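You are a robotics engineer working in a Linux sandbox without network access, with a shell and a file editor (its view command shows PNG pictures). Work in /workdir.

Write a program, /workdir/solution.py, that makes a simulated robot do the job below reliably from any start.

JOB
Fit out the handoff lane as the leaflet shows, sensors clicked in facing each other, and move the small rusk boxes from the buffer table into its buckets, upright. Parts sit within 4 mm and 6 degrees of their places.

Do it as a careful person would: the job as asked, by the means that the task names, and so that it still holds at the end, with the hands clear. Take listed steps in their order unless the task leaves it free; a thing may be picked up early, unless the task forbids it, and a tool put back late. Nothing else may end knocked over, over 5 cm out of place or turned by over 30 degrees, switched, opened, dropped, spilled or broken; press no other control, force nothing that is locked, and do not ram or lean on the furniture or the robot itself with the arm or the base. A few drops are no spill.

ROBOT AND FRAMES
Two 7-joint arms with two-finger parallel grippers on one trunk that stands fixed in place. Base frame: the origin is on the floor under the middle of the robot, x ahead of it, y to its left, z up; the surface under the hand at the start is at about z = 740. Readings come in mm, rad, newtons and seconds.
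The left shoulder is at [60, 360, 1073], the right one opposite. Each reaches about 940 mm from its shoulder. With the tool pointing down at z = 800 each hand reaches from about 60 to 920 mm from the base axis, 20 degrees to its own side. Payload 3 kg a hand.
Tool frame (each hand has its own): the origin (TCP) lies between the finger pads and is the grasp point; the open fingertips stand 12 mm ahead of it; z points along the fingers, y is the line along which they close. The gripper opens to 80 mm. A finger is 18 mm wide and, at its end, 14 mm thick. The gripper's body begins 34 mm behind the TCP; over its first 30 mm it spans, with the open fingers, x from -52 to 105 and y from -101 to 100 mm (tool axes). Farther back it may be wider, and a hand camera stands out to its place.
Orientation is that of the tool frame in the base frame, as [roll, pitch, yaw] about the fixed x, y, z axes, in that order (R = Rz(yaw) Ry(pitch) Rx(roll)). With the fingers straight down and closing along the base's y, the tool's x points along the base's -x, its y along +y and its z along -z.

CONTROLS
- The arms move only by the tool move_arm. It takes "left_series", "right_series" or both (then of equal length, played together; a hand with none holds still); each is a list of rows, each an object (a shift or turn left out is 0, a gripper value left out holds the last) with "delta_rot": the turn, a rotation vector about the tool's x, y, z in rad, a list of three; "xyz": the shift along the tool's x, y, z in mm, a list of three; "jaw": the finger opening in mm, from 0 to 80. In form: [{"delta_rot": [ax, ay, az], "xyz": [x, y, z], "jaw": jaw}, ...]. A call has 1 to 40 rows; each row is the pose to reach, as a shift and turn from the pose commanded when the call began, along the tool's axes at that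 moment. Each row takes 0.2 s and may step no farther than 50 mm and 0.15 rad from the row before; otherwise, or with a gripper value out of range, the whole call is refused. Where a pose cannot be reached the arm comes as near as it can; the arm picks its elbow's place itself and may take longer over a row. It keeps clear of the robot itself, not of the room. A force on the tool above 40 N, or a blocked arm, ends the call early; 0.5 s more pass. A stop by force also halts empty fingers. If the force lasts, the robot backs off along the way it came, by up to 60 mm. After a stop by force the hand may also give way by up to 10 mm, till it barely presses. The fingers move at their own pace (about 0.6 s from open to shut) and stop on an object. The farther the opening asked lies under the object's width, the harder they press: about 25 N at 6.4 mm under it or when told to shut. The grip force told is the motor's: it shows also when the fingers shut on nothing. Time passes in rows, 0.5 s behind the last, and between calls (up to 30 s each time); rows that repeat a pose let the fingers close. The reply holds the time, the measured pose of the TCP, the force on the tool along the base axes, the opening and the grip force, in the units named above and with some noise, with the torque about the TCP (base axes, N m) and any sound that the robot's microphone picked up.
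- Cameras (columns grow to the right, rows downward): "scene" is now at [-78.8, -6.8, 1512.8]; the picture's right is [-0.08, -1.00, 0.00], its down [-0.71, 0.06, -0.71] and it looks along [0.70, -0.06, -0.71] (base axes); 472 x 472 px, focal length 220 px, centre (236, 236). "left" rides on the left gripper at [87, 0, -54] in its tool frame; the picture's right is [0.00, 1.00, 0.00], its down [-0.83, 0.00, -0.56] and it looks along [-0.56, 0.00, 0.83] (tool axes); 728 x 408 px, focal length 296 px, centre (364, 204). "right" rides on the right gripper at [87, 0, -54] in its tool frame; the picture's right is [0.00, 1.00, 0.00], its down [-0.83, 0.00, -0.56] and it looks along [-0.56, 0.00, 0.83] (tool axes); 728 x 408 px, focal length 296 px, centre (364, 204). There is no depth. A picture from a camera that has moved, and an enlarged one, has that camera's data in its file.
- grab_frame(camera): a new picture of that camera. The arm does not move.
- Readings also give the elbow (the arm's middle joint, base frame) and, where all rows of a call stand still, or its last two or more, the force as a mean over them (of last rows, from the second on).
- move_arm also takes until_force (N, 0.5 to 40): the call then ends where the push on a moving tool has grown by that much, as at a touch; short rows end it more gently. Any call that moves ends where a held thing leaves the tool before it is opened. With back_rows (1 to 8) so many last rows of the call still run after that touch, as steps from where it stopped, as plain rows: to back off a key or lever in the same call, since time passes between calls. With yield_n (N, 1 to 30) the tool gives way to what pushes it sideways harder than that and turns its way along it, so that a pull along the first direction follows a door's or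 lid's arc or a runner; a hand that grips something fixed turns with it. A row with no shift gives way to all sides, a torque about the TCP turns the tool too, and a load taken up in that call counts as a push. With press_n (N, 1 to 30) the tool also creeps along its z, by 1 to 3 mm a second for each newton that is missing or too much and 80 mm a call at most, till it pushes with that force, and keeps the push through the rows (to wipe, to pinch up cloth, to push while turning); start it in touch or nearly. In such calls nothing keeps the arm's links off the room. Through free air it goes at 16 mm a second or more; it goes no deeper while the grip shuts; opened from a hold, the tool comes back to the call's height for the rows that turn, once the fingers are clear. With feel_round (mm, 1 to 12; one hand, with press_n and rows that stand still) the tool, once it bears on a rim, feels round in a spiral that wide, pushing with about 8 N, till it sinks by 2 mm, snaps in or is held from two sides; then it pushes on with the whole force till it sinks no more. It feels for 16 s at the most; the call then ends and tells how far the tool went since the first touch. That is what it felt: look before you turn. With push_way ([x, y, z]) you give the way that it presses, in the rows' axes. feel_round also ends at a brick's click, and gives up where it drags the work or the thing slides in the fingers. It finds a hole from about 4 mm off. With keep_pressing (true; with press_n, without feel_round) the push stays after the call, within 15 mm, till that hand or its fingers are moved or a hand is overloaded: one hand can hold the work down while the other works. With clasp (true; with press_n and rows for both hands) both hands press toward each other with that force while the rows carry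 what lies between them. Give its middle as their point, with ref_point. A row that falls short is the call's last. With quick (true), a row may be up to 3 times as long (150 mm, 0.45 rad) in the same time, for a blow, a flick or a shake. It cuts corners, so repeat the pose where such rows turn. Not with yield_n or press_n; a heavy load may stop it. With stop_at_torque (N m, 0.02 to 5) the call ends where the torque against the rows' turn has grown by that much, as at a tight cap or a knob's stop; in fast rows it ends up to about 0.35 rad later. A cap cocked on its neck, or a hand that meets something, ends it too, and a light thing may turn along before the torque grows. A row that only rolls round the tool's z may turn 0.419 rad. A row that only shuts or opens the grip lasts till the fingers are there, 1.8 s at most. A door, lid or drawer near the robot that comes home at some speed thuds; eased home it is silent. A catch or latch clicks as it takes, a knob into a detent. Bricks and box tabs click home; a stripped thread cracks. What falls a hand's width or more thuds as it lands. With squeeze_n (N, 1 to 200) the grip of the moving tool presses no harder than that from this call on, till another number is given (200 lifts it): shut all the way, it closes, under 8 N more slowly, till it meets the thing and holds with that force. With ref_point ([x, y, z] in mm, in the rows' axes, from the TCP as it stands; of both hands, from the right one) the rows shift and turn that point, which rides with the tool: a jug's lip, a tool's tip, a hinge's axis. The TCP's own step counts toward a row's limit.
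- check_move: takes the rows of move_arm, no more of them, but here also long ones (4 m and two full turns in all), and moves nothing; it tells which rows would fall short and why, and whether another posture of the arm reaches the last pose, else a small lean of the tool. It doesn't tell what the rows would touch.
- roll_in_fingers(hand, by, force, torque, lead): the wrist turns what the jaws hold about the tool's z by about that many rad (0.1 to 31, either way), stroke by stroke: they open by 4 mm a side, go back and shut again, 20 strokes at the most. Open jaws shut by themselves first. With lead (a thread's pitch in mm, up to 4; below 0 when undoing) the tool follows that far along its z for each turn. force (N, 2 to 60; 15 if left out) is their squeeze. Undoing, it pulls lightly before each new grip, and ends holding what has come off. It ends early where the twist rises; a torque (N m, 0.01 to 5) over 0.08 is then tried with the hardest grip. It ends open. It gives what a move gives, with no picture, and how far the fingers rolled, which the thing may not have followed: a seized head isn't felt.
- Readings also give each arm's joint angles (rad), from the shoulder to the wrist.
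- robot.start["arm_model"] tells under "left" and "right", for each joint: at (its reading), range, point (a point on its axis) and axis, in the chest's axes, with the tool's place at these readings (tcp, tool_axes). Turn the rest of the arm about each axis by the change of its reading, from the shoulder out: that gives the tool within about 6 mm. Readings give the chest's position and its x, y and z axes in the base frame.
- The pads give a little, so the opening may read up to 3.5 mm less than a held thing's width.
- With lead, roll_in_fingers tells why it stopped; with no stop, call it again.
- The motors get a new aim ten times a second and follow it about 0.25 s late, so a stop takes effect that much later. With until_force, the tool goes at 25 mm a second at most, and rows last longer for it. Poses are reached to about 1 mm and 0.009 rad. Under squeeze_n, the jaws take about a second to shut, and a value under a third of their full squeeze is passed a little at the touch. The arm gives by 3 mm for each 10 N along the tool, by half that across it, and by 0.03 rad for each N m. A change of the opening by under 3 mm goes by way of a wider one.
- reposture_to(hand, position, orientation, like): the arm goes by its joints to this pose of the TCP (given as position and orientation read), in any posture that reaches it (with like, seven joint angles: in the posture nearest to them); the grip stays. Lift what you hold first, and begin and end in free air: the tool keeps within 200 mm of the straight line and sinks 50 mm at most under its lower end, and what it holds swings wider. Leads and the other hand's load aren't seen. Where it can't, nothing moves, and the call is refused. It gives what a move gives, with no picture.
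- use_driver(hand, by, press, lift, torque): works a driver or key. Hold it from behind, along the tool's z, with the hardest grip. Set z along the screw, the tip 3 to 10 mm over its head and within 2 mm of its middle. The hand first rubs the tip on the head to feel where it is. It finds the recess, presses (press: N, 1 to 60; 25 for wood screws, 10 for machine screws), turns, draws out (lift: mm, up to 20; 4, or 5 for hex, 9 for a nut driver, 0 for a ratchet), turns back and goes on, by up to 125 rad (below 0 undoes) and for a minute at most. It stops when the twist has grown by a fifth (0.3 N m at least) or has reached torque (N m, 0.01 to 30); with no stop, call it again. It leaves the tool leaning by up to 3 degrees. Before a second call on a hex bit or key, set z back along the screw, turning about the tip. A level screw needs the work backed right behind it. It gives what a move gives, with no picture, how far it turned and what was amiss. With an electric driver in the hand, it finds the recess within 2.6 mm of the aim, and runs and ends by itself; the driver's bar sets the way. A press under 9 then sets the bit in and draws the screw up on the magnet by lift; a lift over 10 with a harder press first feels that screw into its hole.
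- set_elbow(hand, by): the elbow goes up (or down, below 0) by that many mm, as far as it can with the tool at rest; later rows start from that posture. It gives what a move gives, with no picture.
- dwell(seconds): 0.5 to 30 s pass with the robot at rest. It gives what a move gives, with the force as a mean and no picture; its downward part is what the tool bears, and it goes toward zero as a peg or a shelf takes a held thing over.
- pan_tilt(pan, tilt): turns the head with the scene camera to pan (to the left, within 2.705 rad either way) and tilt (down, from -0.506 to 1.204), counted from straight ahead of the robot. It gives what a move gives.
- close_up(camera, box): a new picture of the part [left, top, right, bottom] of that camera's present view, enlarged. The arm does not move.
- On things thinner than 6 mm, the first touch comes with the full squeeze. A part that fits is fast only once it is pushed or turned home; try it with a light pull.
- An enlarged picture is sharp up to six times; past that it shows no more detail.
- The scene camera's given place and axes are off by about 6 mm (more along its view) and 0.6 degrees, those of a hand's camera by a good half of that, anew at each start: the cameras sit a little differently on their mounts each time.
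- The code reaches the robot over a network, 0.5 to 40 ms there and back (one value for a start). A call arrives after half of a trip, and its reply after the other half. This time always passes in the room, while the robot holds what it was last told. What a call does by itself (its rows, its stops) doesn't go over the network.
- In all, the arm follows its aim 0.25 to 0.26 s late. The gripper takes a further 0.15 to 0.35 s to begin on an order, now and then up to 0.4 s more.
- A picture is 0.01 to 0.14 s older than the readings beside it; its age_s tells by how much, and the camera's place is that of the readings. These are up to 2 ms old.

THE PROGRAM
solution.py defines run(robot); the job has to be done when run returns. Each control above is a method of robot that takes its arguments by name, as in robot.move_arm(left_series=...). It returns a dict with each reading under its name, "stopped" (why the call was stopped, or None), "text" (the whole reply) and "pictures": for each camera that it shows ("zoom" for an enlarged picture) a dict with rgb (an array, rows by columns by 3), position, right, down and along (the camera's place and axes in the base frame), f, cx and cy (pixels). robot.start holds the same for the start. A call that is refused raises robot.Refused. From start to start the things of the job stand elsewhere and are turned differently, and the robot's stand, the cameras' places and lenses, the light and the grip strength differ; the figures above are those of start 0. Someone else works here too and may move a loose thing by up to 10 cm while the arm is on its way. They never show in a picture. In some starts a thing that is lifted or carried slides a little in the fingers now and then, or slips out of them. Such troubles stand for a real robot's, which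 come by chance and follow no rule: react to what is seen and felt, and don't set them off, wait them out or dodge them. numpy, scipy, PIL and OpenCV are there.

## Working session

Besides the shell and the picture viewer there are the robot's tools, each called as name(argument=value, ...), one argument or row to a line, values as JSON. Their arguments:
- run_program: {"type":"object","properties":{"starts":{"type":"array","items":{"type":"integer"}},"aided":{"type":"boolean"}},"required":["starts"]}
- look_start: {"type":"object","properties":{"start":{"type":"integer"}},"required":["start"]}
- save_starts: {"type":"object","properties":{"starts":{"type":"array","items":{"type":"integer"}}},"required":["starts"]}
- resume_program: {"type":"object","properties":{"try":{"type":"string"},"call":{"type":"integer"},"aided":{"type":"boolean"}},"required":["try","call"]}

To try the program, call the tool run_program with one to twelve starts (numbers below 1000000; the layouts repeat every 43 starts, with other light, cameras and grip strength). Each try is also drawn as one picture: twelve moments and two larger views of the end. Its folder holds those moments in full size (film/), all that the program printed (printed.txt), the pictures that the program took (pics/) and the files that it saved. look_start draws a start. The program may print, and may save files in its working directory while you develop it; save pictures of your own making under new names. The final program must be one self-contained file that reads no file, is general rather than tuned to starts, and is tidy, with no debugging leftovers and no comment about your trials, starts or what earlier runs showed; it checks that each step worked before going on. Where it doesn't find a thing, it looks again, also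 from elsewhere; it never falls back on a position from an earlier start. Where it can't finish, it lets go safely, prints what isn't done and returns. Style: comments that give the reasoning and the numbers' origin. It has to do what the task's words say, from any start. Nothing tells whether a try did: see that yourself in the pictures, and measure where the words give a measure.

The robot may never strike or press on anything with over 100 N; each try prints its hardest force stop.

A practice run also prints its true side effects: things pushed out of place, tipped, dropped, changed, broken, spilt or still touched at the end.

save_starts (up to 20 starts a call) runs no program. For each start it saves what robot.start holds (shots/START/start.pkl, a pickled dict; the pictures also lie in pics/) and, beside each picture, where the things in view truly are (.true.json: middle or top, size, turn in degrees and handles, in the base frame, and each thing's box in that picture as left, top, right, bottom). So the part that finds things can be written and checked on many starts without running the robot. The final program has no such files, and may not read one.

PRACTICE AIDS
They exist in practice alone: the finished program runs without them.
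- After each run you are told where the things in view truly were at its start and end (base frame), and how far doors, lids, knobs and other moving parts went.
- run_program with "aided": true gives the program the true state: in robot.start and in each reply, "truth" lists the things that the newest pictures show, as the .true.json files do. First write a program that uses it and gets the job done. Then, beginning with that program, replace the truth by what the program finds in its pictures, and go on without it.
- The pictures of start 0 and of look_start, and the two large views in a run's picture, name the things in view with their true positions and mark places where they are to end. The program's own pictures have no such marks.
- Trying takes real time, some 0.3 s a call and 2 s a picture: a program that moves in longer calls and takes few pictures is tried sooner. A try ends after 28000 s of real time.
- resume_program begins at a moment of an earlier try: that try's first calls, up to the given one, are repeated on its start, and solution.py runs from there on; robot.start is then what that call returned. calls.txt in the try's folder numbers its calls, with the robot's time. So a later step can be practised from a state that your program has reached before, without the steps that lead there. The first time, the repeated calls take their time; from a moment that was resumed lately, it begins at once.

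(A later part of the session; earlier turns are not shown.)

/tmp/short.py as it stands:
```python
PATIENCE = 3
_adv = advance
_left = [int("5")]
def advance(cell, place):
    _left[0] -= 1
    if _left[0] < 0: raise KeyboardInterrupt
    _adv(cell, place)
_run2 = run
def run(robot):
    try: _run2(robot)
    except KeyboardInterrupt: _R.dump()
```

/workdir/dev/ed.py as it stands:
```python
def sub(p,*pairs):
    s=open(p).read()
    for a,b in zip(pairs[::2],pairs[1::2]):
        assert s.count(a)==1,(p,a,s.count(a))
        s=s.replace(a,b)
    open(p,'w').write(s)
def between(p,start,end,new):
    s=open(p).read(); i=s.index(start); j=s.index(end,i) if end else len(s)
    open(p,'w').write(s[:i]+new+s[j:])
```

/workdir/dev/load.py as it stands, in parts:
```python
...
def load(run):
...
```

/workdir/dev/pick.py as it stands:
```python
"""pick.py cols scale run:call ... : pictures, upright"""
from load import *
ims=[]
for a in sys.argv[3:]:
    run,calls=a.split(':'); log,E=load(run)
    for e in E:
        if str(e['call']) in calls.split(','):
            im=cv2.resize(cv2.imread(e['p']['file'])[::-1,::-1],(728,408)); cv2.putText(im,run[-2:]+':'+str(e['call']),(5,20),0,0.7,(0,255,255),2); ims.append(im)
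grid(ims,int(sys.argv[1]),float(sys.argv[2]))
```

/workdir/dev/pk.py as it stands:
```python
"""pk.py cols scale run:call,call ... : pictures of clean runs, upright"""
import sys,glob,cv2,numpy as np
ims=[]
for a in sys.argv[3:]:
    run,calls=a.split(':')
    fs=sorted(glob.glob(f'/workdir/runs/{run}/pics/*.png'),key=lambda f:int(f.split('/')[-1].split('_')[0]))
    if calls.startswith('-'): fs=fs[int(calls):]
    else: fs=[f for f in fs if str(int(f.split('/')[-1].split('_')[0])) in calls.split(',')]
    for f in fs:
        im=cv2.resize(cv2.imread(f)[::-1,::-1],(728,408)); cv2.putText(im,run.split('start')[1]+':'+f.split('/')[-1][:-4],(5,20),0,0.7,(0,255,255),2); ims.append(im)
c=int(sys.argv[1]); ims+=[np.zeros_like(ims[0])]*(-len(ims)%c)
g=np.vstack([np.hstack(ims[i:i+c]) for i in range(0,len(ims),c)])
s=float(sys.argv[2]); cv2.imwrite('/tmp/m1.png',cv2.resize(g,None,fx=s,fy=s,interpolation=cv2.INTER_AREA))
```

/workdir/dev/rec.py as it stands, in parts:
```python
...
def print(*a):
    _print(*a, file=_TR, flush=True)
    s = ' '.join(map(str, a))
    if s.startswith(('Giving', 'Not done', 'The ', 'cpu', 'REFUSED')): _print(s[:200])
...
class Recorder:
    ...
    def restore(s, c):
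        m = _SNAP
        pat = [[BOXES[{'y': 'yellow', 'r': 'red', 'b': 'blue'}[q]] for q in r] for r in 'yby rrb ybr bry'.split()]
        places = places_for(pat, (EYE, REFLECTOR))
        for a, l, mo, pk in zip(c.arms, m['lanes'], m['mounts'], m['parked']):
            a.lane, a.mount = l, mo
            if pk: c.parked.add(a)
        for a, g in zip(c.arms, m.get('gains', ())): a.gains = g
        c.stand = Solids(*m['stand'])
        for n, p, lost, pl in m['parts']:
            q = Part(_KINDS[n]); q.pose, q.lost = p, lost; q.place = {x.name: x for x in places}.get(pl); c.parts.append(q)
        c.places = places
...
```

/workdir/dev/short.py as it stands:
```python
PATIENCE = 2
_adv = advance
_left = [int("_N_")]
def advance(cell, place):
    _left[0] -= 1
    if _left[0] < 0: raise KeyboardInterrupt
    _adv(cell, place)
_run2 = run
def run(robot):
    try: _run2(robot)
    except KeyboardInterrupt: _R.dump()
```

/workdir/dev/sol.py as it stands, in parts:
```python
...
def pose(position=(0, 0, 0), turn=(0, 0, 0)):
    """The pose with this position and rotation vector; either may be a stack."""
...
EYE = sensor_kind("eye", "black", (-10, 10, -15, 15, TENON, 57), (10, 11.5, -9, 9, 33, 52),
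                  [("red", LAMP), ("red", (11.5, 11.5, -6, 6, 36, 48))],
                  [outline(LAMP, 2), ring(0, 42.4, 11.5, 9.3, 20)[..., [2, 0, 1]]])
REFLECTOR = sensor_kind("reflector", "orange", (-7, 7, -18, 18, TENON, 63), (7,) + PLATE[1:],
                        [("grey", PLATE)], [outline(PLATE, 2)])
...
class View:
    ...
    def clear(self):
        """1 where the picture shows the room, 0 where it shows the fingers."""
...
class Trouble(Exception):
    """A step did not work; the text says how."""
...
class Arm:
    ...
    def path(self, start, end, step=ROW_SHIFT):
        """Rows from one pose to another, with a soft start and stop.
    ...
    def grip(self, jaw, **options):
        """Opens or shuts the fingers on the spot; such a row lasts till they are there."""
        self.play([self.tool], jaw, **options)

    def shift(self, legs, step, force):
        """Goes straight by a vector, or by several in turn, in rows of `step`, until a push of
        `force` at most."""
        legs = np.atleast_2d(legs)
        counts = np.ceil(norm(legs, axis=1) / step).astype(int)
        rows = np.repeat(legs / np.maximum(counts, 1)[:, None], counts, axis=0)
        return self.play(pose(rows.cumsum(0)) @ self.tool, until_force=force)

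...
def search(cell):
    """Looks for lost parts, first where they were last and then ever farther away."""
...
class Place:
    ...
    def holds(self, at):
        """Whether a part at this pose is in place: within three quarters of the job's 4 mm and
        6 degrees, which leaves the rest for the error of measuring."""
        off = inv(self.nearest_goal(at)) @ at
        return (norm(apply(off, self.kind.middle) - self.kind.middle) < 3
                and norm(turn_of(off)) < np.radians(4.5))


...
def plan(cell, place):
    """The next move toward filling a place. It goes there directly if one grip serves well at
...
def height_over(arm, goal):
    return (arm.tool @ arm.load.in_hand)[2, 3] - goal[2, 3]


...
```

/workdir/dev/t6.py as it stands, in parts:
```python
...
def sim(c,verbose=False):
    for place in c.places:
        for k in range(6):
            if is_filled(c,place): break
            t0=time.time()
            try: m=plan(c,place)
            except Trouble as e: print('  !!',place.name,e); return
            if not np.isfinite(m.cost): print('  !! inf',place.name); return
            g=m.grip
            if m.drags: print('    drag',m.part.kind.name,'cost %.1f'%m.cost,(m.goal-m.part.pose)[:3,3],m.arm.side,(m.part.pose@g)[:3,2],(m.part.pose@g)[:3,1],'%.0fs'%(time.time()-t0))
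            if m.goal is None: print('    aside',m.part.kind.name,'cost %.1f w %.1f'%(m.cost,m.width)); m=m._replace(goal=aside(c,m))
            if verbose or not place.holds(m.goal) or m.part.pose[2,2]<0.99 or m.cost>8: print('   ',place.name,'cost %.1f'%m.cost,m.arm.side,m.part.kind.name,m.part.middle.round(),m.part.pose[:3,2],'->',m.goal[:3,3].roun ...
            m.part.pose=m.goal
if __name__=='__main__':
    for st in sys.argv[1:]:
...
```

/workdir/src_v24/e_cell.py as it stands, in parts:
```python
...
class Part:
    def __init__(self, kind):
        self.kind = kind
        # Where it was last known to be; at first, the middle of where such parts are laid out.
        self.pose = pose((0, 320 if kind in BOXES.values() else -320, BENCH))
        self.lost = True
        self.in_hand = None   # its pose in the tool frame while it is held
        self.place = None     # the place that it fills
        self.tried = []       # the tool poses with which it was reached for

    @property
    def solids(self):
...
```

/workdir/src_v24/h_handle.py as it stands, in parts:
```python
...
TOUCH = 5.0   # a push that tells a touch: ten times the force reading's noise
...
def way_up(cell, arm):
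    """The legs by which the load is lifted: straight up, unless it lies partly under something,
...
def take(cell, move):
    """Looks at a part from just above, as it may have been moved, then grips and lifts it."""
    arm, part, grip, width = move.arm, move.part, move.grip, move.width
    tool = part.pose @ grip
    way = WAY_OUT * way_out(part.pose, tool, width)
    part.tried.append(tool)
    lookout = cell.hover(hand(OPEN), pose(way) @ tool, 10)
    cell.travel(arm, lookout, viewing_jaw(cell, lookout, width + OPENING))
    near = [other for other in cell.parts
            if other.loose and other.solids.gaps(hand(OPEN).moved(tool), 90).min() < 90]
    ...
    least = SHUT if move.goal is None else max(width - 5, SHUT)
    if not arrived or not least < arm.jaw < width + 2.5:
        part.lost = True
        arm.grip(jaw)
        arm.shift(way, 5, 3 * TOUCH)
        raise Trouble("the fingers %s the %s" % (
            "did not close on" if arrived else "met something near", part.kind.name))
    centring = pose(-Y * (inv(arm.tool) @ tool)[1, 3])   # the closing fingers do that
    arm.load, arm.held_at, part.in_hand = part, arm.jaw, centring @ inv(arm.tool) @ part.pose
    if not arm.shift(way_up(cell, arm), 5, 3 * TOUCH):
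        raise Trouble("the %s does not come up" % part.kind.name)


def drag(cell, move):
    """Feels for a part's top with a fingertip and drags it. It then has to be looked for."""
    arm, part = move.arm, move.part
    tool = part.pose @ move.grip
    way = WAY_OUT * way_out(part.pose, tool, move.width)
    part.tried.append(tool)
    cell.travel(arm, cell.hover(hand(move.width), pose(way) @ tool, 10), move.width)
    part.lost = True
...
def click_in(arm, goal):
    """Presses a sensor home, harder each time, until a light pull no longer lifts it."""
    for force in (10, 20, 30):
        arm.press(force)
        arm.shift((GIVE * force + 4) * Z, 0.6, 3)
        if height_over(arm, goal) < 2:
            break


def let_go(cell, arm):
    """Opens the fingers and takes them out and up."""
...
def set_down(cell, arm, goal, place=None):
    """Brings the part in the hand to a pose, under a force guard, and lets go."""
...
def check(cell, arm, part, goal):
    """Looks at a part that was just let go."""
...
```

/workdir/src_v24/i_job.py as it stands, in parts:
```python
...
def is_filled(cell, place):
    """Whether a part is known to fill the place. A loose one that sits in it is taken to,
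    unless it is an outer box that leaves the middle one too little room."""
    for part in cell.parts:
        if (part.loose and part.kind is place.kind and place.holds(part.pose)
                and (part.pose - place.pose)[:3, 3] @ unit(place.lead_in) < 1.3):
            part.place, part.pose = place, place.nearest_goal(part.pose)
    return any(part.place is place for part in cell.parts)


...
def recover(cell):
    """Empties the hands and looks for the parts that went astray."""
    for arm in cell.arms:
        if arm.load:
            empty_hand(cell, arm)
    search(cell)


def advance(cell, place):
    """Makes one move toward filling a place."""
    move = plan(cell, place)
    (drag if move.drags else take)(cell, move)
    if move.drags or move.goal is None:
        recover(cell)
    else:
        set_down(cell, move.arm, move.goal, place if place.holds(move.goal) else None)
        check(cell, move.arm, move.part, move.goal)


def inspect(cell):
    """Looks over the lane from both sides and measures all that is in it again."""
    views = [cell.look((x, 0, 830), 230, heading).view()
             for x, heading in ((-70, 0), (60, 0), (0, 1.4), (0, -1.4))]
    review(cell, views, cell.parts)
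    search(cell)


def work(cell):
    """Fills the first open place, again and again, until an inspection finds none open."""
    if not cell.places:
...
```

View /tmp/m1.png

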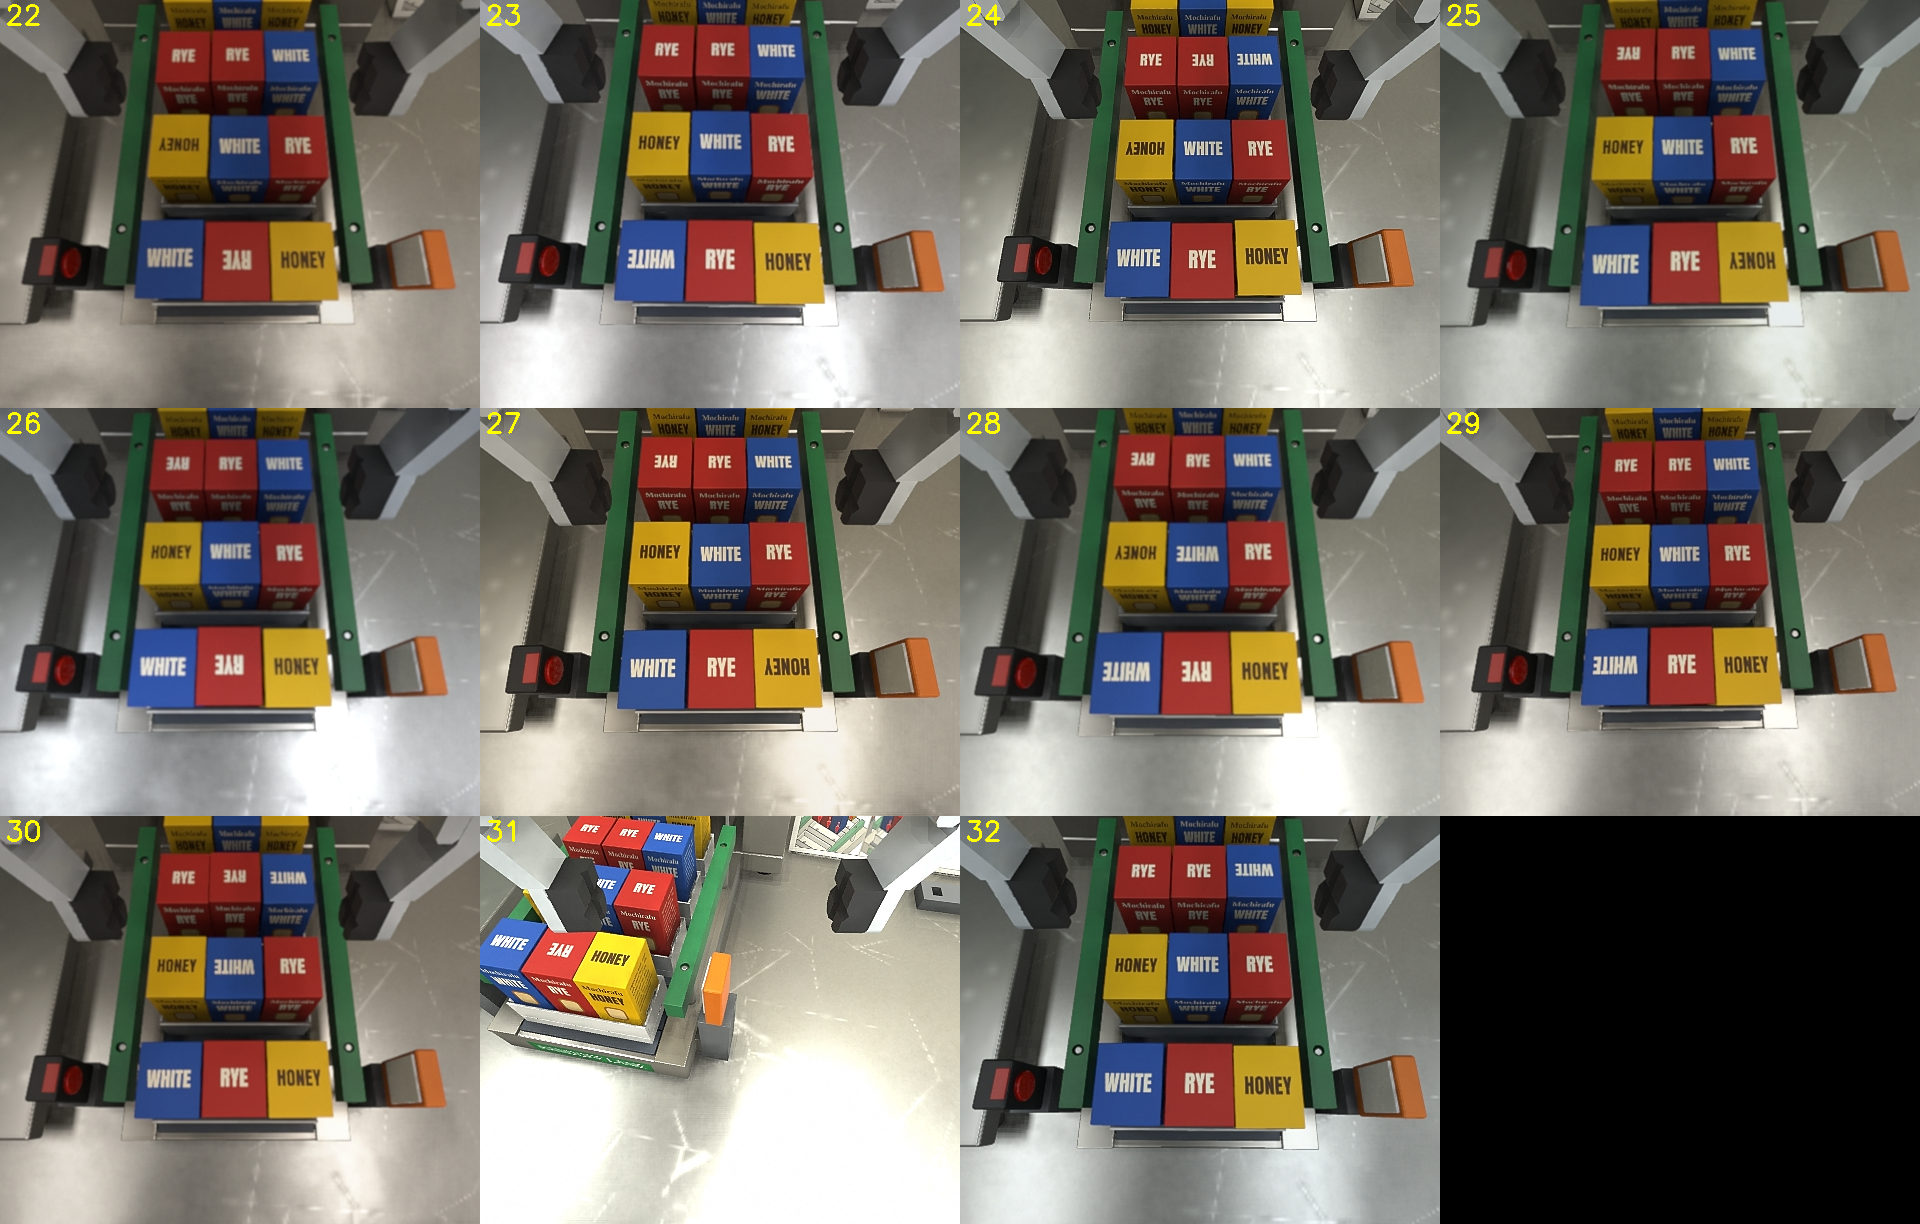

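```bash
cd /workdir; grep -E '\?\? (eye|reflector) at \[ *-11[4-9]\.00 +-?12[0-4]' runs/0*/trace.txt | sed -E 's/ +/ /g; s/\.00//g' | cut -c1-120; echo; grep -h -B1 -A1 'heard: snap' runs/045_start2[2-6]/trace.txt | cut -c1-170 | head -44; echo; grep -B8 -A3 'no free way' runs/045_start28/trace.txt | cut -c1-200; python dev/pk.py 2 0.8 045_start26:000 >/dev/null 2>&1; python dev/pick.py 2 0.8 045_start26:54,56,125,127
```

```text
runs/018_start50/trace.txt: [666] ?? reflector at [-117 -122 846] up [ 0.01 -0.01 1]
runs/024_start173/trace.txt: [566] ?? reflector at [-115 -121 829] up [-0.03 1 0.01]
runs/045_start29/trace.txt: [330] ?? reflector at [-117 -122 844] up [ 0.01 0.01 1]
runs/045_start31/trace.txt: [479] ?? reflector at [-117 -122 845] up [ 0 0.01 1]

     [332] trim 2 [ 0.60  0.01 -0.16] [ 1.17  3.11 -0.27]
     [333] {'until_force': 10.0} err [-0.80 -0.00  1.34] F [-4.30 -1.60  4.20] jaw 21.7 ['heard: snap'] z 807.3
     [334] {'press_n': 10} err [ 0.00  0.00  0.00] F [-4.90 -4.50  9.20] jaw 21.7  z 807.3
--
     [351] trim 0 [ 0.51 -0.02 -0.14] [ 3.82 -0.10 -1.90]
     [352] {'until_force': 10.0} err [-0.20  0.30  1.46] F [ 1.10  0.30  0.00] jaw 15.3 ['heard: snap', 'stopped in row 9 (right hand): touch'] z 807.5
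     [353] {'press_n': 10} err [ 0.10  0.00  0.00] F [-4.40  0.70  8.50] jaw 15.3  z 807.5
--
     [233] trim 1 [-0.41 -0.59  0.49] [ 0.95 -1.49 -2.13]
     [234] {'until_force': 10.0} err [ 0.60 -0.00  1.89] F [ 2.80  3.70  3.50] jaw 29.8 ['heard: snap'] z 807.9
     [235] {'press_n': 10} err [ 0.10 -0.00  0.00] F [ 1.10  4.80  9.10] jaw 29.8  z 807.9
--
     [253] trim 1 [-0.20  0.20  0.48] [ 2.48 -2.78 -0.95]
     [254] {'until_force': 10.0} err [-0.40 -0.20  3.28] F [ 1.10  1.00 -1.60] jaw 15.1 ['heard: snap', 'stopped in row 8 (right hand): touch'] z 809.3
     [255] {'press_n': 10.0, 'feel_round': 3} err [-0.00 -0.10 -0.10] F [-0.50  1.70 -0.60] jaw 15.1 ['the right tool went since the first touch: [0.0, -0.1, -0.1]', 'sto
--
     [320] trim 1 [-0.47 -0.39  0.34] [ 0.60 -3.57  4.41]
     [321] {'until_force': 10.0} err [ 0.20  0.50  1.74] F [ 1.10  1.20  4.80] jaw 21.6 ['heard: snap'] z 807.7
     [322] {'press_n': 10} err [ 0.00  0.00  0.00] F [ 2.00 -2.40 11.00] jaw 21.6  z 807.7
--
     [387] trim 0 [-0.22  0.55  0.25] [ 5.00  4.72 -1.40]
     [388] {'until_force': 10.0} err [ 0.20 -0.30  1.55] F [-1.20 -1.40  1.40] jaw 14.7 ['heard: snap'] z 807.5
     [389] {'press_n': 10} err [ 0.00  0.00  0.00] F [-3.40 -2.20  9.40] jaw 14.7  z 807.5
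--
     [259] trim 1 [-0.08  0.22  0.63] [-2.84 -0.75  2.42]
     [260] {'until_force': 10.0} err [ 0.60 -0.70  2.23] F [-1.20 -2.00  4.70] jaw 29.6 ['heard: snap'] z 808.2
     [261] {'press_n': 10} err [ 0.00  0.00 -0.10] F [-1.40 -1.80  8.50] jaw 29.6  z 808.1
--
     [279] trim 1 [-0.43 -0.21  1.16] [ 3.99 -0.37 -4.80]
     [280] {'until_force': 10.0} err [ 0.10  0.40  2.26] F [ 0.40  1.00 -2.30] jaw 35.6 ['heard: snap', 'stopped in row 9 (right hand): touch'] z 808.3
     [281] {'press_n': 10} err [ 0.10 -0.00  0.00] F [-4.70 -3.10  9.60] jaw 35.6  z 808.3
--
     [317] trim 0 [-0.26  0.18  0.53] [ 0.13  1.62  0.43]
     [318] {'until_force': 10.0} err [ 0.50 -0.60  2.33] F [ 0.90 -1.10  4.00] jaw 29.6 ['heard: snap'] z 808.3
     [319] {'press_n': 10} err [ 0.00  0.00  0.00] F [-0.80 -3.80 10.10] jaw 29.6  z 808.3
--
     [360] {'until_force': 10.0} err [ 0.50 -0.10 14.86] F [ 0.20  0.90 -0.10] jaw 15.0 ['stopped in row 6 (left hand): touch'] z 820.8
     [361] {'press_n': 10.0, 'feel_round': 3} err [ -1.20   0.40 -11.80] F [ 0.20 -0.40  1.20] jaw 15.0 ['the left tool went since the first touch: [-1.0, 0.7, -1.0]', 'h
     [362] {'press_n': 10} err [ 0.00  0.00 -0.10] F [-1.60  3.40  9.10] jaw 15.0  z 809.1

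     [270] fit      yellow box ev 0.86 [-0.54 -0.40  0.33] [ 0.18 -0.05 -1.08]
     [270] fit      red box ev 0.80 [-0.18 -0.49  0.39] [ 0.56 -0.01  7.19]
     [270] fit      blue box ev 0.60 [-0.04 -0.39  0.18] [-0.63  0.35 -0.41]
     [270] fit      blue box ev 0.78 [-0.32 -0.49  0.35] [-0.34 -0.09 -4.65]
     [270] fit      red box ev 0.85 [-0.20 -0.58  0.08] [ 0.21  0.64  7.27]
     [272] {'until_force': 5.0} err [ 0.93 -0.40  0.02] F [ 0.70 -0.40 -0.10] jaw 49.9  
     [273] {'squeeze_n': 18.0} err [ 0.60  0.10  0.60] F [-0.10  0.30  0.40] jaw 38.8  
     [274] {'until_force': 15.0} err [-1.40 -1.00 -0.40] F [-0.10 -0.60 -0.70] jaw 38.8  z 800.1
Setback: no free way for the left hand
     [278] {'until_force': 5.0} err [ 1.70 -1.10 15.17] F [ 0.20 -0.30 -0.40] jaw 38.8 ['stopped in row 28 (left hand): touch'] z 740.2
     [280] {'until_force': 15.0} err [ 0.53  0.27 -0.80] F [-0.70  0.00 -0.50] jaw 63.2  
[282] ?? search -290 69 ['yellow box']
```

View /tmp/m1.png

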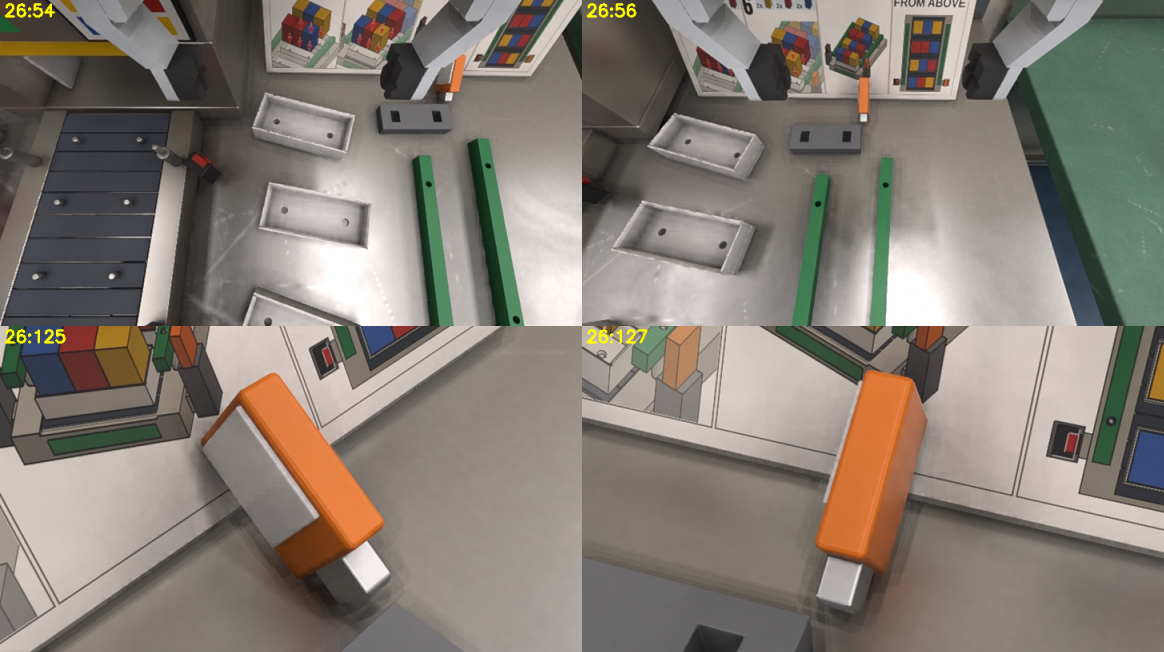

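```bash
cd /workdir; grep -B12 -A3 '\[666\] ?? reflector' runs/018_start50/trace.txt | sed -E 's/ +/ /g' | cut -c1-150 | tail -8; grep -n '==' runs/045_start31/trace.txt | sed -n 7,9p | cut -c1-120; cat dev/chaos.py; cat > dev/letfall.py <<'E'
# dev only: each sensor is released once, lined up over its socket, at a given depth
_fell = {}
_line_up = line_up
def line_up(cell, arm, goal, offset):
    end = _line_up(cell, arm, goal, offset)
    k = arm.load.kind
    if k in (EYE, REFLECTOR) and abs(goal[2, 3] - 807) < 1 and k not in _fell:
        _fell[k] = 1; part = arm.load; h = height_over(arm, end)
        arm.shift(-Z * (h - (13.5 if k is EYE else 7)), 2, 8)
        part.pose = arm.tool @ part.in_hand; w = arm.jaw; arm.load = part.in_hand = None; part.lost = True
        arm.grip(w + 12); arm.grip(w + 12); print('CHAOS let fall', k.name, part.pose[:3, 3]); arm.shift(40 * Z, 5, 15)
        raise Trouble('slipped (test)')
    return end
E
sed 's/_N_/5/; s/PATIENCE = 2/PATIENCE = 4/' dev/short.py > /tmp/short.py
```

```text
 [652] ?? reflector LOST
 [652] ?? red box at [ 41.00 147.00 779.00] up [ 0.01 0.78 0.62]
[652] ?? search -117 -122 ['reflector']
 [666] examined reflector [-117.00 -122.00 846.00] [ 0.01 -0.01 1.00]
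 [666] ?? reflector at [-117.00 -122.00 846.00] up [ 0.01 -0.01 1.00]
[666] == left box of row 2 left red box from [-40.00 311.00 780.00] to [ 39.00 42.00 791.00] cost 0.2 w 40 lean 0 [ 0.00 0.00 65.00]
 [668] fit yellow box ev 0.90 [ 0.27 0.03 0.02] [ 0.57 -0.52 -3.90]
 [668] fit blue box ev 0.88 [-0.18 -0.44 -0.35] [ 0.12 -0.45 3.05]
75:[187] == eye right eye from [ -15.00 -304.00  740.00] to  [-117.00  122.00  807.00] cost 2.4 w 22 lean 8 [  1.00   0.
89:[207] == reflector right reflector from [  72.00 -348.00  741.00] to  [-117.00 -122.00  807.00] cost 1.9 w 15 lean 0 
107:[231] == right box of row 1 left yellow box from [-45.00 386.00 780.00] to  [117.00 -42.00 791.00] cost 1.7 w 40 lea

_steer, _play2 = Cell.steer, Arm.play
_RNG = np.random.default_rng(); _CH = {'on': False}
_P = dict(bucket=0.35, rail=0.5, eye=0.6, reflector=0.6)
def _steerc(s, arm, goal, jaw=None):
    _CH['on'] = False
    if arm.load and not getattr(arm.load, 'dropped', 0) and norm((goal - arm.tool)[:2, 3]) > 60 and _RNG.random() < _P.get(arm.load.kind.name, 0.25):
        arm.load.dropped = 1; _CH['on'] = True
    _steer(s, arm, goal, jaw); _CH['on'] = False
def _playc(s, tools, jaw=None, **o):
    if not (_CH['on'] and s.load and norm((tools[-1] - s.tool)[:2, 3]) > 50): return _play2(s, tools, jaw, **o)
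    _CH['on'] = False
    k = _RNG.integers(max(1, len(tools) - 3)); start = s.tool
    steps = inv(start) @ np.array(tools[:min(40, k + 4)])
    rows = [{"xyz": q[:3, 3].tolist(), "delta_rot": turn_of(q).tolist()} for q in steps]
    rows[min(k, len(rows) - 1)]['jaw'] = min(80, s.held_at + 14)
    print(_n(), 'CHAOS drop', s.load.kind.name, tools[k][:3, 3].round())
    s.readings.update(s.robot.move_arm(**{s.side + "_series": rows}))
    s.readings.update(s.robot.move_arm(**{s.side + "_series": [{'jaw': 0}]}))
    return _play2(s, [s.tool], jaw, **o)
Cell.steer, Arm.play = _steerc, _playc
```

```bash
cd /workdir; grep -h 'does not come up' runs/0*/trace.txt | sort | uniq -c; python - <<'E'
import sys; sys.path.insert(0,'dev')
from ed import *
sub('src/e_cell.py','''        self.tried = []       # the tool poses with which it was reached for
''','''        self.tried = []       # the tool poses with which it was reached for
        self.fast = False     # whether it was pressed home and then withstood a pull
''')
sub('src/h_handle.py','''as it may have been moved, then grips and lifts it."""''','''as it may have been moved, then grips it."""''',
'''    arm.load, arm.held_at, part.in_hand = part, arm.jaw, centring @ inv(arm.tool) @ part.pose
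    if not arm.shift(way_up(cell, arm), 5, 3 * TOUCH):
        raise Trouble("the %s does not come up" % part.kind.name)
''','''    arm.load, arm.held_at, part.in_hand = part, arm.jaw, centring @ inv(arm.tool) @ part.pose
    part.fast = False


def lift(cell, arm):
    """Lifts the load clear. What is caught on something is not forced, but let go again."""
    part = arm.load
    if not arm.shift(way_up(cell, arm), 5, 3 * TOUCH):
        let_go(cell, arm)
        part.lost = True
        raise Trouble("the %s does not come up" % part.kind.name)
''',
'''        if height_over(arm, goal) < 2:
            break
''','''        if height_over(arm, goal) < 2:
            arm.load.fast = True
            break
''')
sub('src/i_job.py','''    """Whether a part is known to fill the place. A loose one that sits in it is taken to,
    unless it is an outer box that leaves the middle one too little room."""
    for part in cell.parts:
        if (part.loose and part.kind is place.kind and place.holds(part.pose)
                and (part.pose''','''    """Whether a part is known to fill the place. A loose one that sits in it is taken to, unless
    it is a sensor not yet pressed home or an outer box that leaves the middle one no room."""
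    for part in cell.parts:
        if (part.loose and part.kind is place.kind and place.holds(part.pose)
                and (part.fast or not place.clicks)
                and (part.pose''')
between('src/i_job.py','def advance(','def inspect(','''def advance(cell, place):
    """Makes one move toward filling a place."""
    move = plan(cell, place)
    arm, part, goal = move.arm, move.part, move.goal
    if move.drags:
        drag(cell, move)
        return search(cell)
    take(cell, move)
    if place.clicks and part.kind is place.kind and place.holds(part.pose):
        goal = place.pose   # it has fallen into its socket, and only wants pressing home
        click_in(arm, goal)
        let_go(cell, arm)
    else:
        lift(cell, arm)
        if goal is None:
            return recover(cell)
        set_down(cell, arm, goal, place if place.holds(goal) else None)
    check(cell, arm, part, goal)


''')
sub('dev/rec.py',"q.place = {x.name: x for x in places}.get(pl); c.parts.append(q)","q.place = {x.name: x for x in places}.get(pl); q.fast = bool(pl); c.parts.append(q)")
sub('dev/t6.py',"            m.part.pose=m.goal\n","            m.part.pose=m.goal; m.part.fast=True\n")
E
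python dev/build.py --resume 045_start31 187 dev/rec.py dev/x4.py dev/letfall.py /tmp/short.py
```

```text
      1 Setback: the rail does not come up
snapshot of call 187
```

resume_program(
  try="045_start31",
  call=187,
)

```text
start 31: the program ran to its end; ended at 495 s after 104 calls; force stops 0; side effects: none; picture: runs/046_start31/film.png
truly, at the start (base frame, mm): lane bucket middle [445.0, -71.0, 756.0], turned 172.0 degrees; lane bucket middle [677.0, -131.0, 756.0], turned 141.0 degrees; lane bucket middle [717.0, -524.0, 756.0], turned -78.0 degrees; lane bucket middle [850.0, -159.0, 756.0], turned -174.0 degrees; guide rail middle [493.0, -277.0, 750.0], turned -116.0 degrees; guide rail middle [683.0, -415.0, 750.0], turned -97.0 degrees; small rusk box middle [833.0, 359.0, 817.0], turned -92.0 degrees; small rusk box middle [598.0, 429.0, 817.0], turned 170.0 degrees; small rusk box middle [669.0, 436.0, 817.0], turned -69.0 degrees; small rusk box middle [676.0, 272.0, 817.0], turned -98.0 degrees; small rusk box middle [814.0, 450.0, 817.0], turned -87.0 degrees; small rusk box middle [758.0, 293.0, 817.0], turned -79.0 degrees; small rusk box middle [665.0, 350.0, 817.0], turned -132.0 degrees; small rusk box middle [769.0, 359.0, 817.0], turned -89.0 degrees; small rusk box middle [590.0, 358.0, 817.0], turned -88.0 degrees; small rusk box middle [744.0, 429.0, 817.0], turned 162.0 degrees
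truly, at the end (base frame, mm): lane bucket middle [832.0, 50.0, 796.0], turned -90.0 degrees; lane bucket middle [676.0, 50.0, 796.0], turned 90.0 degrees; lane bucket middle [754.0, 50.0, 796.0], turned -90.0 degrees; lane bucket middle [598.0, 50.0, 796.0], turned 90.0 degrees; guide rail middle [715.0, 137.0, 824.0], turned -90.0 degrees; guide rail middle [715.0, -37.0, 824.0], turned -90.0 degrees; small rusk box middle [832.0, 9.0, 828.0], turned 90.0 degrees; photo eye middle [598.0, 171.0, 836.0], turned -90.0 degrees; reflector middle [598.0, -71.0, 839.0], turned -90.0 degrees; leaflet middle [1041.0, -331.0, 873.0], turned -93.0 degrees
cpu 18 wall 300
```

```bash
cd /workdir; grep -v 'fit  .*box' runs/046_start31/trace.txt | sed -E 's/ +/ /g' | cut -c1-170 | head -60
```

```text
[187] prepared; lane [ 714.97 50.26] lost []
[187] == eye right eye from [ -15.00 -304.00 740.00] to [-117.00 122.00 807.00] cost 2.4 w 22 lean 8 [ 1.00 0.00 51.00]
 [189] fit eye ev 0.83 [ 0.31 -0.03 0.23] [ 0.12 -0.05 -11.41]
 [189] fit reflector ev 0.71 [ 0.45 -0.32 0.12] [ 0.44 -0.16 -1.36]
 [191] {'until_force': 5.0} err [-0.20 0.39 0.42] F [ 0.20 -1.20 0.10] jaw 45.4 
 [192] {'squeeze_n': 200} err [-0.10 -0.20 -0.20] F [-0.20 0.10 -0.40] jaw 22.1 
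 [193] {'until_force': 15.0} err [ 0.30 0.20 -0.10] F [-0.40 0.00 -0.40] jaw 22.1 z 759.8
 [197] fit hand eye ev 0.90 [ 1.60 -0.04 -0.96] [ -1.22 -31.87 0.88]
 [197] fit hand eye ev 0.82 [ 1.58 0.02 -0.90] [ 0.01 -32.47 -0.72]
 [198] trim 0 [-0.16 -0.45 0.03] [-1.00 2.33 -2.45]
 [199] {'until_force': 8} err [ 0.20 0.20 0.03] F [ 0.20 -0.00 0.10] jaw 22.1 z 820.5
CHAOS let fall eye [-116.96 121.75 820.53]
 [202] {'until_force': 15} err [ 0.20 -0.00 -0.20] F [-0.90 -0.60 0.30] jaw 33.8 
Setback: slipped (test)
[202] ?? search -117 122 ['eye']
 [220] examined eye [-117.00 122.00 844.00] [ 0.00 -0.00 1.00]
 [220] ?? eye at [-117.00 122.00 844.00] up [ 0.00 -0.00 1.00]
[220] == eye right eye from [-117.00 122.00 809.00] to [-117.00 122.00 807.00] cost 1.0 w 30 lean 0 [ 0.00 0.00 43.00]
 [222] fit eye ev 0.80 [-0.19 -0.19 0.04] [ 0.24 -0.58 1.90]
 [224] {'until_force': 5.0} err [ 0.29 0.00 -0.86] F [ 0.50 -0.50 -0.20] jaw 54.0 
 [225] {'squeeze_n': 200} err [ 0.60 -0.00 0.80] F [-0.20 1.00 0.00] jaw 29.7 
 [226] {'press_n': 10} err [-0.50 -0.10 -1.60] F [-4.00 -4.30 9.90] jaw 29.7 ['heard: snap'] z 807.0
 [227] {'until_force': 3} err [-0.20 0.00 -9.10] F [-0.80 0.50 -0.70] jaw 29.7 ['stopped in row 3 (right hand): touch'] z 806.9
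 [229] {'until_force': 15.0} err [ 0.00 -0.20 -0.30] F [ 0.20 0.30 -0.10] jaw 54.1 
 [232] fit eye ev 0.85 [-0.09 -0.14 0.46] [ 0.66 -3.35 2.62]
[232] == reflector right reflector from [ 72.00 -348.00 741.00] to [-117.00 -122.00 807.00] cost 1.9 w 15 lean 0 [ 0.00 0.00 49.00]
 [234] fit reflector ev 0.70 [-0.35 -0.16 0.09] [ 0.30 -0.59 16.33]
 [236] {'until_force': 5.0} err [ 0.70 0.23 -1.13] F [-0.80 0.20 0.10] jaw 38.3 
 [237] {'squeeze_n': 200} err [ 0.20 -0.00 0.30] F [-0.20 0.60 0.10] jaw 15.5 
 [238] {'until_force': 15.0} err [-0.00 -0.30 -0.20] F [-0.20 -0.30 -0.30] jaw 15.5 z 760.7
 [241] fit hand reflector ev 0.82 [ 1.09 -0.01 -0.68] [ -3.41 -35.19 3.26]
 [241] fit hand reflector ev 0.81 [ 1.56 -0.02 -0.48] [ -3.71 -42.41 3.15]
 [242] trim 0 [-0.47 -0.41 -0.31] [ 0.53 0.18 0.73]
 [243] {'until_force': 8} err [ 0.70 0.50 -0.31] F [-0.50 0.20 1.00] jaw 15.5 z 813.7
CHAOS let fall reflector [-116.67 -121.91 813.68]
 [246] {'until_force': 15} err [ 0.40 -0.20 0.20] F [ 0.20 0.30 0.80] jaw 27.1 
Setback: slipped (test)
[246] ?? search -117 -122 ['reflector']
 [261] examined reflector [-117.00 -122.00 846.00] [ 0.01 0.01 1.00]
 [261] ?? reflector at [-117.00 -122.00 846.00] up [ 0.01 0.01 1.00]
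[261] == reflector left reflector from [-117.00 -122.00 808.00] to [-117.00 -122.00 807.00] cost 1.8 w 36 lean 7 [ 0.00 0.00 44.00]
 [264] fit reflector ev 0.81 [-0.36 -0.55 0.58] [ 1.04 -0.46 -3.86]
 [266] {'until_force': 5.0} err [ 0.57 -0.06 0.06] F [ 0.00 0.20 0.10] jaw 59.6 
 [267] {'squeeze_n': 200} err [ 0.00 0.00 0.30] F [-0.30 -0.70 1.10] jaw 35.7 
 [268] {'press_n': 10} err [-0.50 0.40 -1.40] F [-2.60 -0.40 9.20] jaw 35.7 ['heard: snap'] z 807.1
 [269] {'until_force': 3} err [-0.00 -0.10 -9.00] F [-0.80 -0.30 -0.70] jaw 35.7 ['stopped in row 13 (left hand): touch'] z 807.1
 [271] {'until_force': 15.0} err [-0.04 -0.40 0.10] F [ 0.30 -0.80 -0.10] jaw 59.7 
 [274] fit reflector ev 0.84 [-0.20 0.15 1.04] [-0.66 1.66 4.41]
[274] == right box of row 1 left yellow box from [-45.00 386.00 780.00] to [117.00 -42.00 791.00] cost 1.7 w 40 lean 22 [ 0.00 0.00 69.00]
 [278] {'until_force': 5.0} err [-0.09 -0.63 -1.02] F [-0.20 -0.80 0.50] jaw 62.0 
 [279] {'squeeze_n': 18.0} err [ 0.20 0.80 0.00] F [ 1.10 -0.30 0.20] jaw 39.3 
 [280] {'until_force': 15.0} err [ 1.00 -0.10 0.90] F [ 0.20 0.70 0.00] jaw 39.3 z 801.2
 [284] fit hand yellow box ev 0.95 [ 0.15 0.06 -0.35] [-0.40 5.45 0.17]
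 [284] fit hand yellow box ev 0.95 [ 0.09 0.05 -0.32] [-0.17 4.45 0.13]
 [285] trim 0 [-0.41 0.46 -0.14] [ 2.64 4.34 1.50]
 [286] {'until_force': 10.0} err [ 0.20 -0.50 1.76] F [-0.30 0.80 2.10] jaw 39.3 z 791.8
 [288] {'until_force': 15.0} err [ 0.20 0.20 0.20] F [ 0.40 0.60 -0.60] jaw 61.1 
cpu 18 wall 300
```

```bash
cd /workdir; cat > dev/snaps.py <<'E'
import glob,pickle,collections,sys,re
tot=collections.Counter(); sounds=collections.Counter()
for d in sorted(glob.glob('/workdir/runs/'+sys.argv[1])):
    try: log=pickle.load(open(d+'/log.pkl','rb')); tr=open(d+'/trace.txt').read()
    except Exception: continue
    if 'fitted out' not in tr or log[1][0]=='skipped': continue
    H=[(i,l) for i,(n,k,o) in enumerate(log) for l in o.get('text','').split('\n') if l.startswith('heard')]
    for _,l in H: sounds[l]+=1
    n=sum(l.count('snap') for _,l in H); tot[n]+=1
    if n!=2: print(d.split('/')[-1],[(i,l) for i,l in H if 'snap' in l])
print(tot,sounds)
E
python dev/snaps.py '0[2-4]*'
```

```text
024_start174 [(323, 'heard: snap'), (370, 'heard: snap'), (386, 'heard: snap'), (399, 'heard: snap'), (412, 'heard: snap')]
024_start175 [(413, 'heard: snap'), (462, 'heard: snap'), (476, 'heard: snap'), (490, 'heard: snap'), (504, 'heard: snap'), (520, 'heard: snap'), (567, 'heard: snap')]
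024_start182 [(304, 'heard: snap')]
Counter({2: 71, 5: 1, 7: 1, 1: 1}) Counter({'heard: snap': 155, 'heard: thud': 115, 'heard: pop': 8})
```

```bash
cd /workdir && awk 'length>100 {print FILENAME": "FNR}' src/*.py; wc -l src/*.py; ls runs | tail -5; grep -E 'snap|eye|reflector' runs/024_start182/trace.txt | cut -c1-220 | head -50
```

```text
   154 src/a_geometry.py
   256 src/b_models.py
   365 src/c_vision.py
   220 src/d_arm.py
   160 src/e_cell.py
   298 src/f_survey.py
   243 src/g_plan.py
   220 src/h_handle.py
   101 src/i_job.py
  2017 total
045_start29
045_start30
045_start31
045_start32
046_start31
     [59] examined eye  [  -4.00 -558.00  775.00] [-0.00 -0.01  1.00]
     [63] examined reflector  [ 106.00 -535.00  779.00] [ 0.00  0.00  1.00]
     [188] fit      eye ev 0.72 [ 0.31 -0.68  0.11] [-0.96  0.11 -4.71]
     [205] fit      eye ev 0.77 [ 0.12  0.05  0.26] [-0.75  0.16  0.54]
     [205] fit      reflector ev 0.64 [ 0.07  0.65 -0.00] [-0.27  0.16 10.93]
[246] == eye right eye from [  -4.00 -558.00  740.00] to [-117.00  122.00  807.00] cost 0.9 w 30 lean 0 [  0.00   0.00  38.00]
     [248] fit      eye ev 0.82 [-0.37  0.36  0.32] [-0.70  0.16 -3.62]
[253] CHAOS drop eye [ -44.00 -318.00  894.00]
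Setback: the eye has slipped out
[256] ?? search -65 -198 ['eye']
     [271] examined eye  [ -64.00 -398.00  756.00] [-0.09 -1.00 -0.04]
    [271] ?? eye at [ -64.00 -398.00  756.00] up [-0.09 -1.00 -0.04]
[271] == eye right eye from [ -61.00 -363.00  757.00] to [-117.00  122.00  807.00] cost 9.4 w 22 lean 33 [  1.00 -12.00  51.00]
     [273] fit      eye ev 0.50 [-1.01  0.09  0.06] [  0.01   0.27 -55.18]
     [281] fit hand eye ev 0.74 [-0.30 -0.57 -1.86] [ 6.33 -9.01 -2.21]
     [281] fit hand eye ev 0.43 [ 0.71 -0.47 -2.72] [ 0.46 -6.47 -2.46]
     [292] fit      eye ev 0.74 [-0.34 -0.37  0.48] [ 3.43 -1.46  0.51]
[292] == reflector right reflector from [ 106.00 -535.00  741.00] to [-117.00 -122.00  807.00] cost 2.6 w 15 lean 7 [  0.00   0.00  53.00]
     [294] fit      reflector ev 0.69 [-0.24 -0.42  0.18] [ -0.08  -0.13 -16.46]
     [301] fit hand reflector ev 0.77 [ 1.02  0.09 -0.28] [  0.79 -22.86   1.18]
     [301] fit hand reflector ev 0.80 [ 1.63  0.08 -0.51] [  0.88 -13.93  -0.44]
     [304] {'until_force': 10.0} err [-0.80 -0.20  2.19] F [-2.30 -0.10  4.50] jaw 14.9 ['heard: snap'] z 808.2
     [311] fit      reflector ev 0.64 [-0.16 -0.04  0.59] [ 1.71  0.03  1.15]
     [728] fit      reflector ev 0.67 [-0.44 -0.07  0.23] [-0.03  0.45  3.22]
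```

```bash
cd /workdir && cat src/i_job.py
```

```text
# ----------------------------------------------------------------------------- the job

MAX_MOVES = 60   # three for each place
PATIENCE = 6     # it gives up when the same setback has come so often without progress


def is_filled(cell, place):
    """Whether a part is known to fill the place. A loose one that sits in it is taken to, unless
    it is a sensor not yet pressed home or an outer box that leaves the middle one no room."""
    for part in cell.parts:
        if (part.loose and part.kind is place.kind and place.holds(part.pose)
                and (part.fast or not place.clicks)
                and (part.pose - place.pose)[:3, 3] @ unit(place.lead_in) < 1.3):
            part.place, part.pose = place, place.nearest_goal(part.pose)
    return any(part.place is place for part in cell.parts)


def open_places(cell):
    return [place for place in cell.places if not is_filled(cell, place)]


def prepare(cell):
    """Finds the lane, reads the leaflet and maps the parts."""
    find_lane(cell)
    for arm in cell.arms:
        find_sockets(cell, arm)
        calibrate(cell, arm)
    cell.places = places_for(*read_leaflet(cell))
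    cell.parts = [Part(place.kind) for place in cell.places]
    map_parts(cell)


def recover(cell):
    """Empties the hands and looks for the parts that went astray."""
    for arm in cell.arms:
        if arm.load:
            empty_hand(cell, arm)
    search(cell)


def advance(cell, place):
    """Makes one move toward filling a place."""
    move = plan(cell, place)
    arm, part, goal = move.arm, move.part, move.goal
    if move.drags:
        drag(cell, move)
        return search(cell)
    take(cell, move)
    if place.clicks and part.kind is place.kind and place.holds(part.pose):
        goal = place.pose   # it has fallen into its socket, and only wants pressing home
        click_in(arm, goal)
        let_go(cell, arm)
    else:
        lift(cell, arm)
        if goal is None:
            return recover(cell)
        set_down(cell, arm, goal, place if place.holds(goal) else None)
    check(cell, arm, part, goal)


def inspect(cell):
    """Looks over the lane from both sides and measures all that is in it again."""
    views = [cell.look((x, 0, 830), 230, heading).view()
             for x, heading in ((-70, 0), (60, 0), (0, 1.4), (0, -1.4))]
    review(cell, views, cell.parts)
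    search(cell)


def work(cell):
    """Fills the first open place, again and again, until an inspection finds none open."""
    if not cell.places:
        prepare(cell)
    recover(cell)
    for _ in range(MAX_MOVES):
        if not open_places(cell):
            inspect(cell)
        if not open_places(cell):
            return
        advance(cell, open_places(cell)[0])


def run(robot):
    cell, setbacks = Cell(robot), Counter()
    while max(setbacks.values(), default=0) < PATIENCE:
        try:
            work(cell)
            break
        except Exception as trouble:   # a refused call or an unreadable picture counts too
            print("Setback:", trouble)
            setbacks[str(trouble)[:40], sum(bool(part.place) for part in cell.parts)] += 1
    for arm in cell.arms:
        try:
            if arm.load:
                empty_hand(cell, arm)
            cell.park(arm)
        except (Trouble, robot.Refused) as trouble:
            print("The %s hand is not parked: %s" % (arm.side, trouble))
    undone = [place.name for place in open_places(cell)] if cell.places else ["all of it"]
    print("Not done: " + ", ".join(undone) if undone else "The lane is fitted out and filled.")
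```

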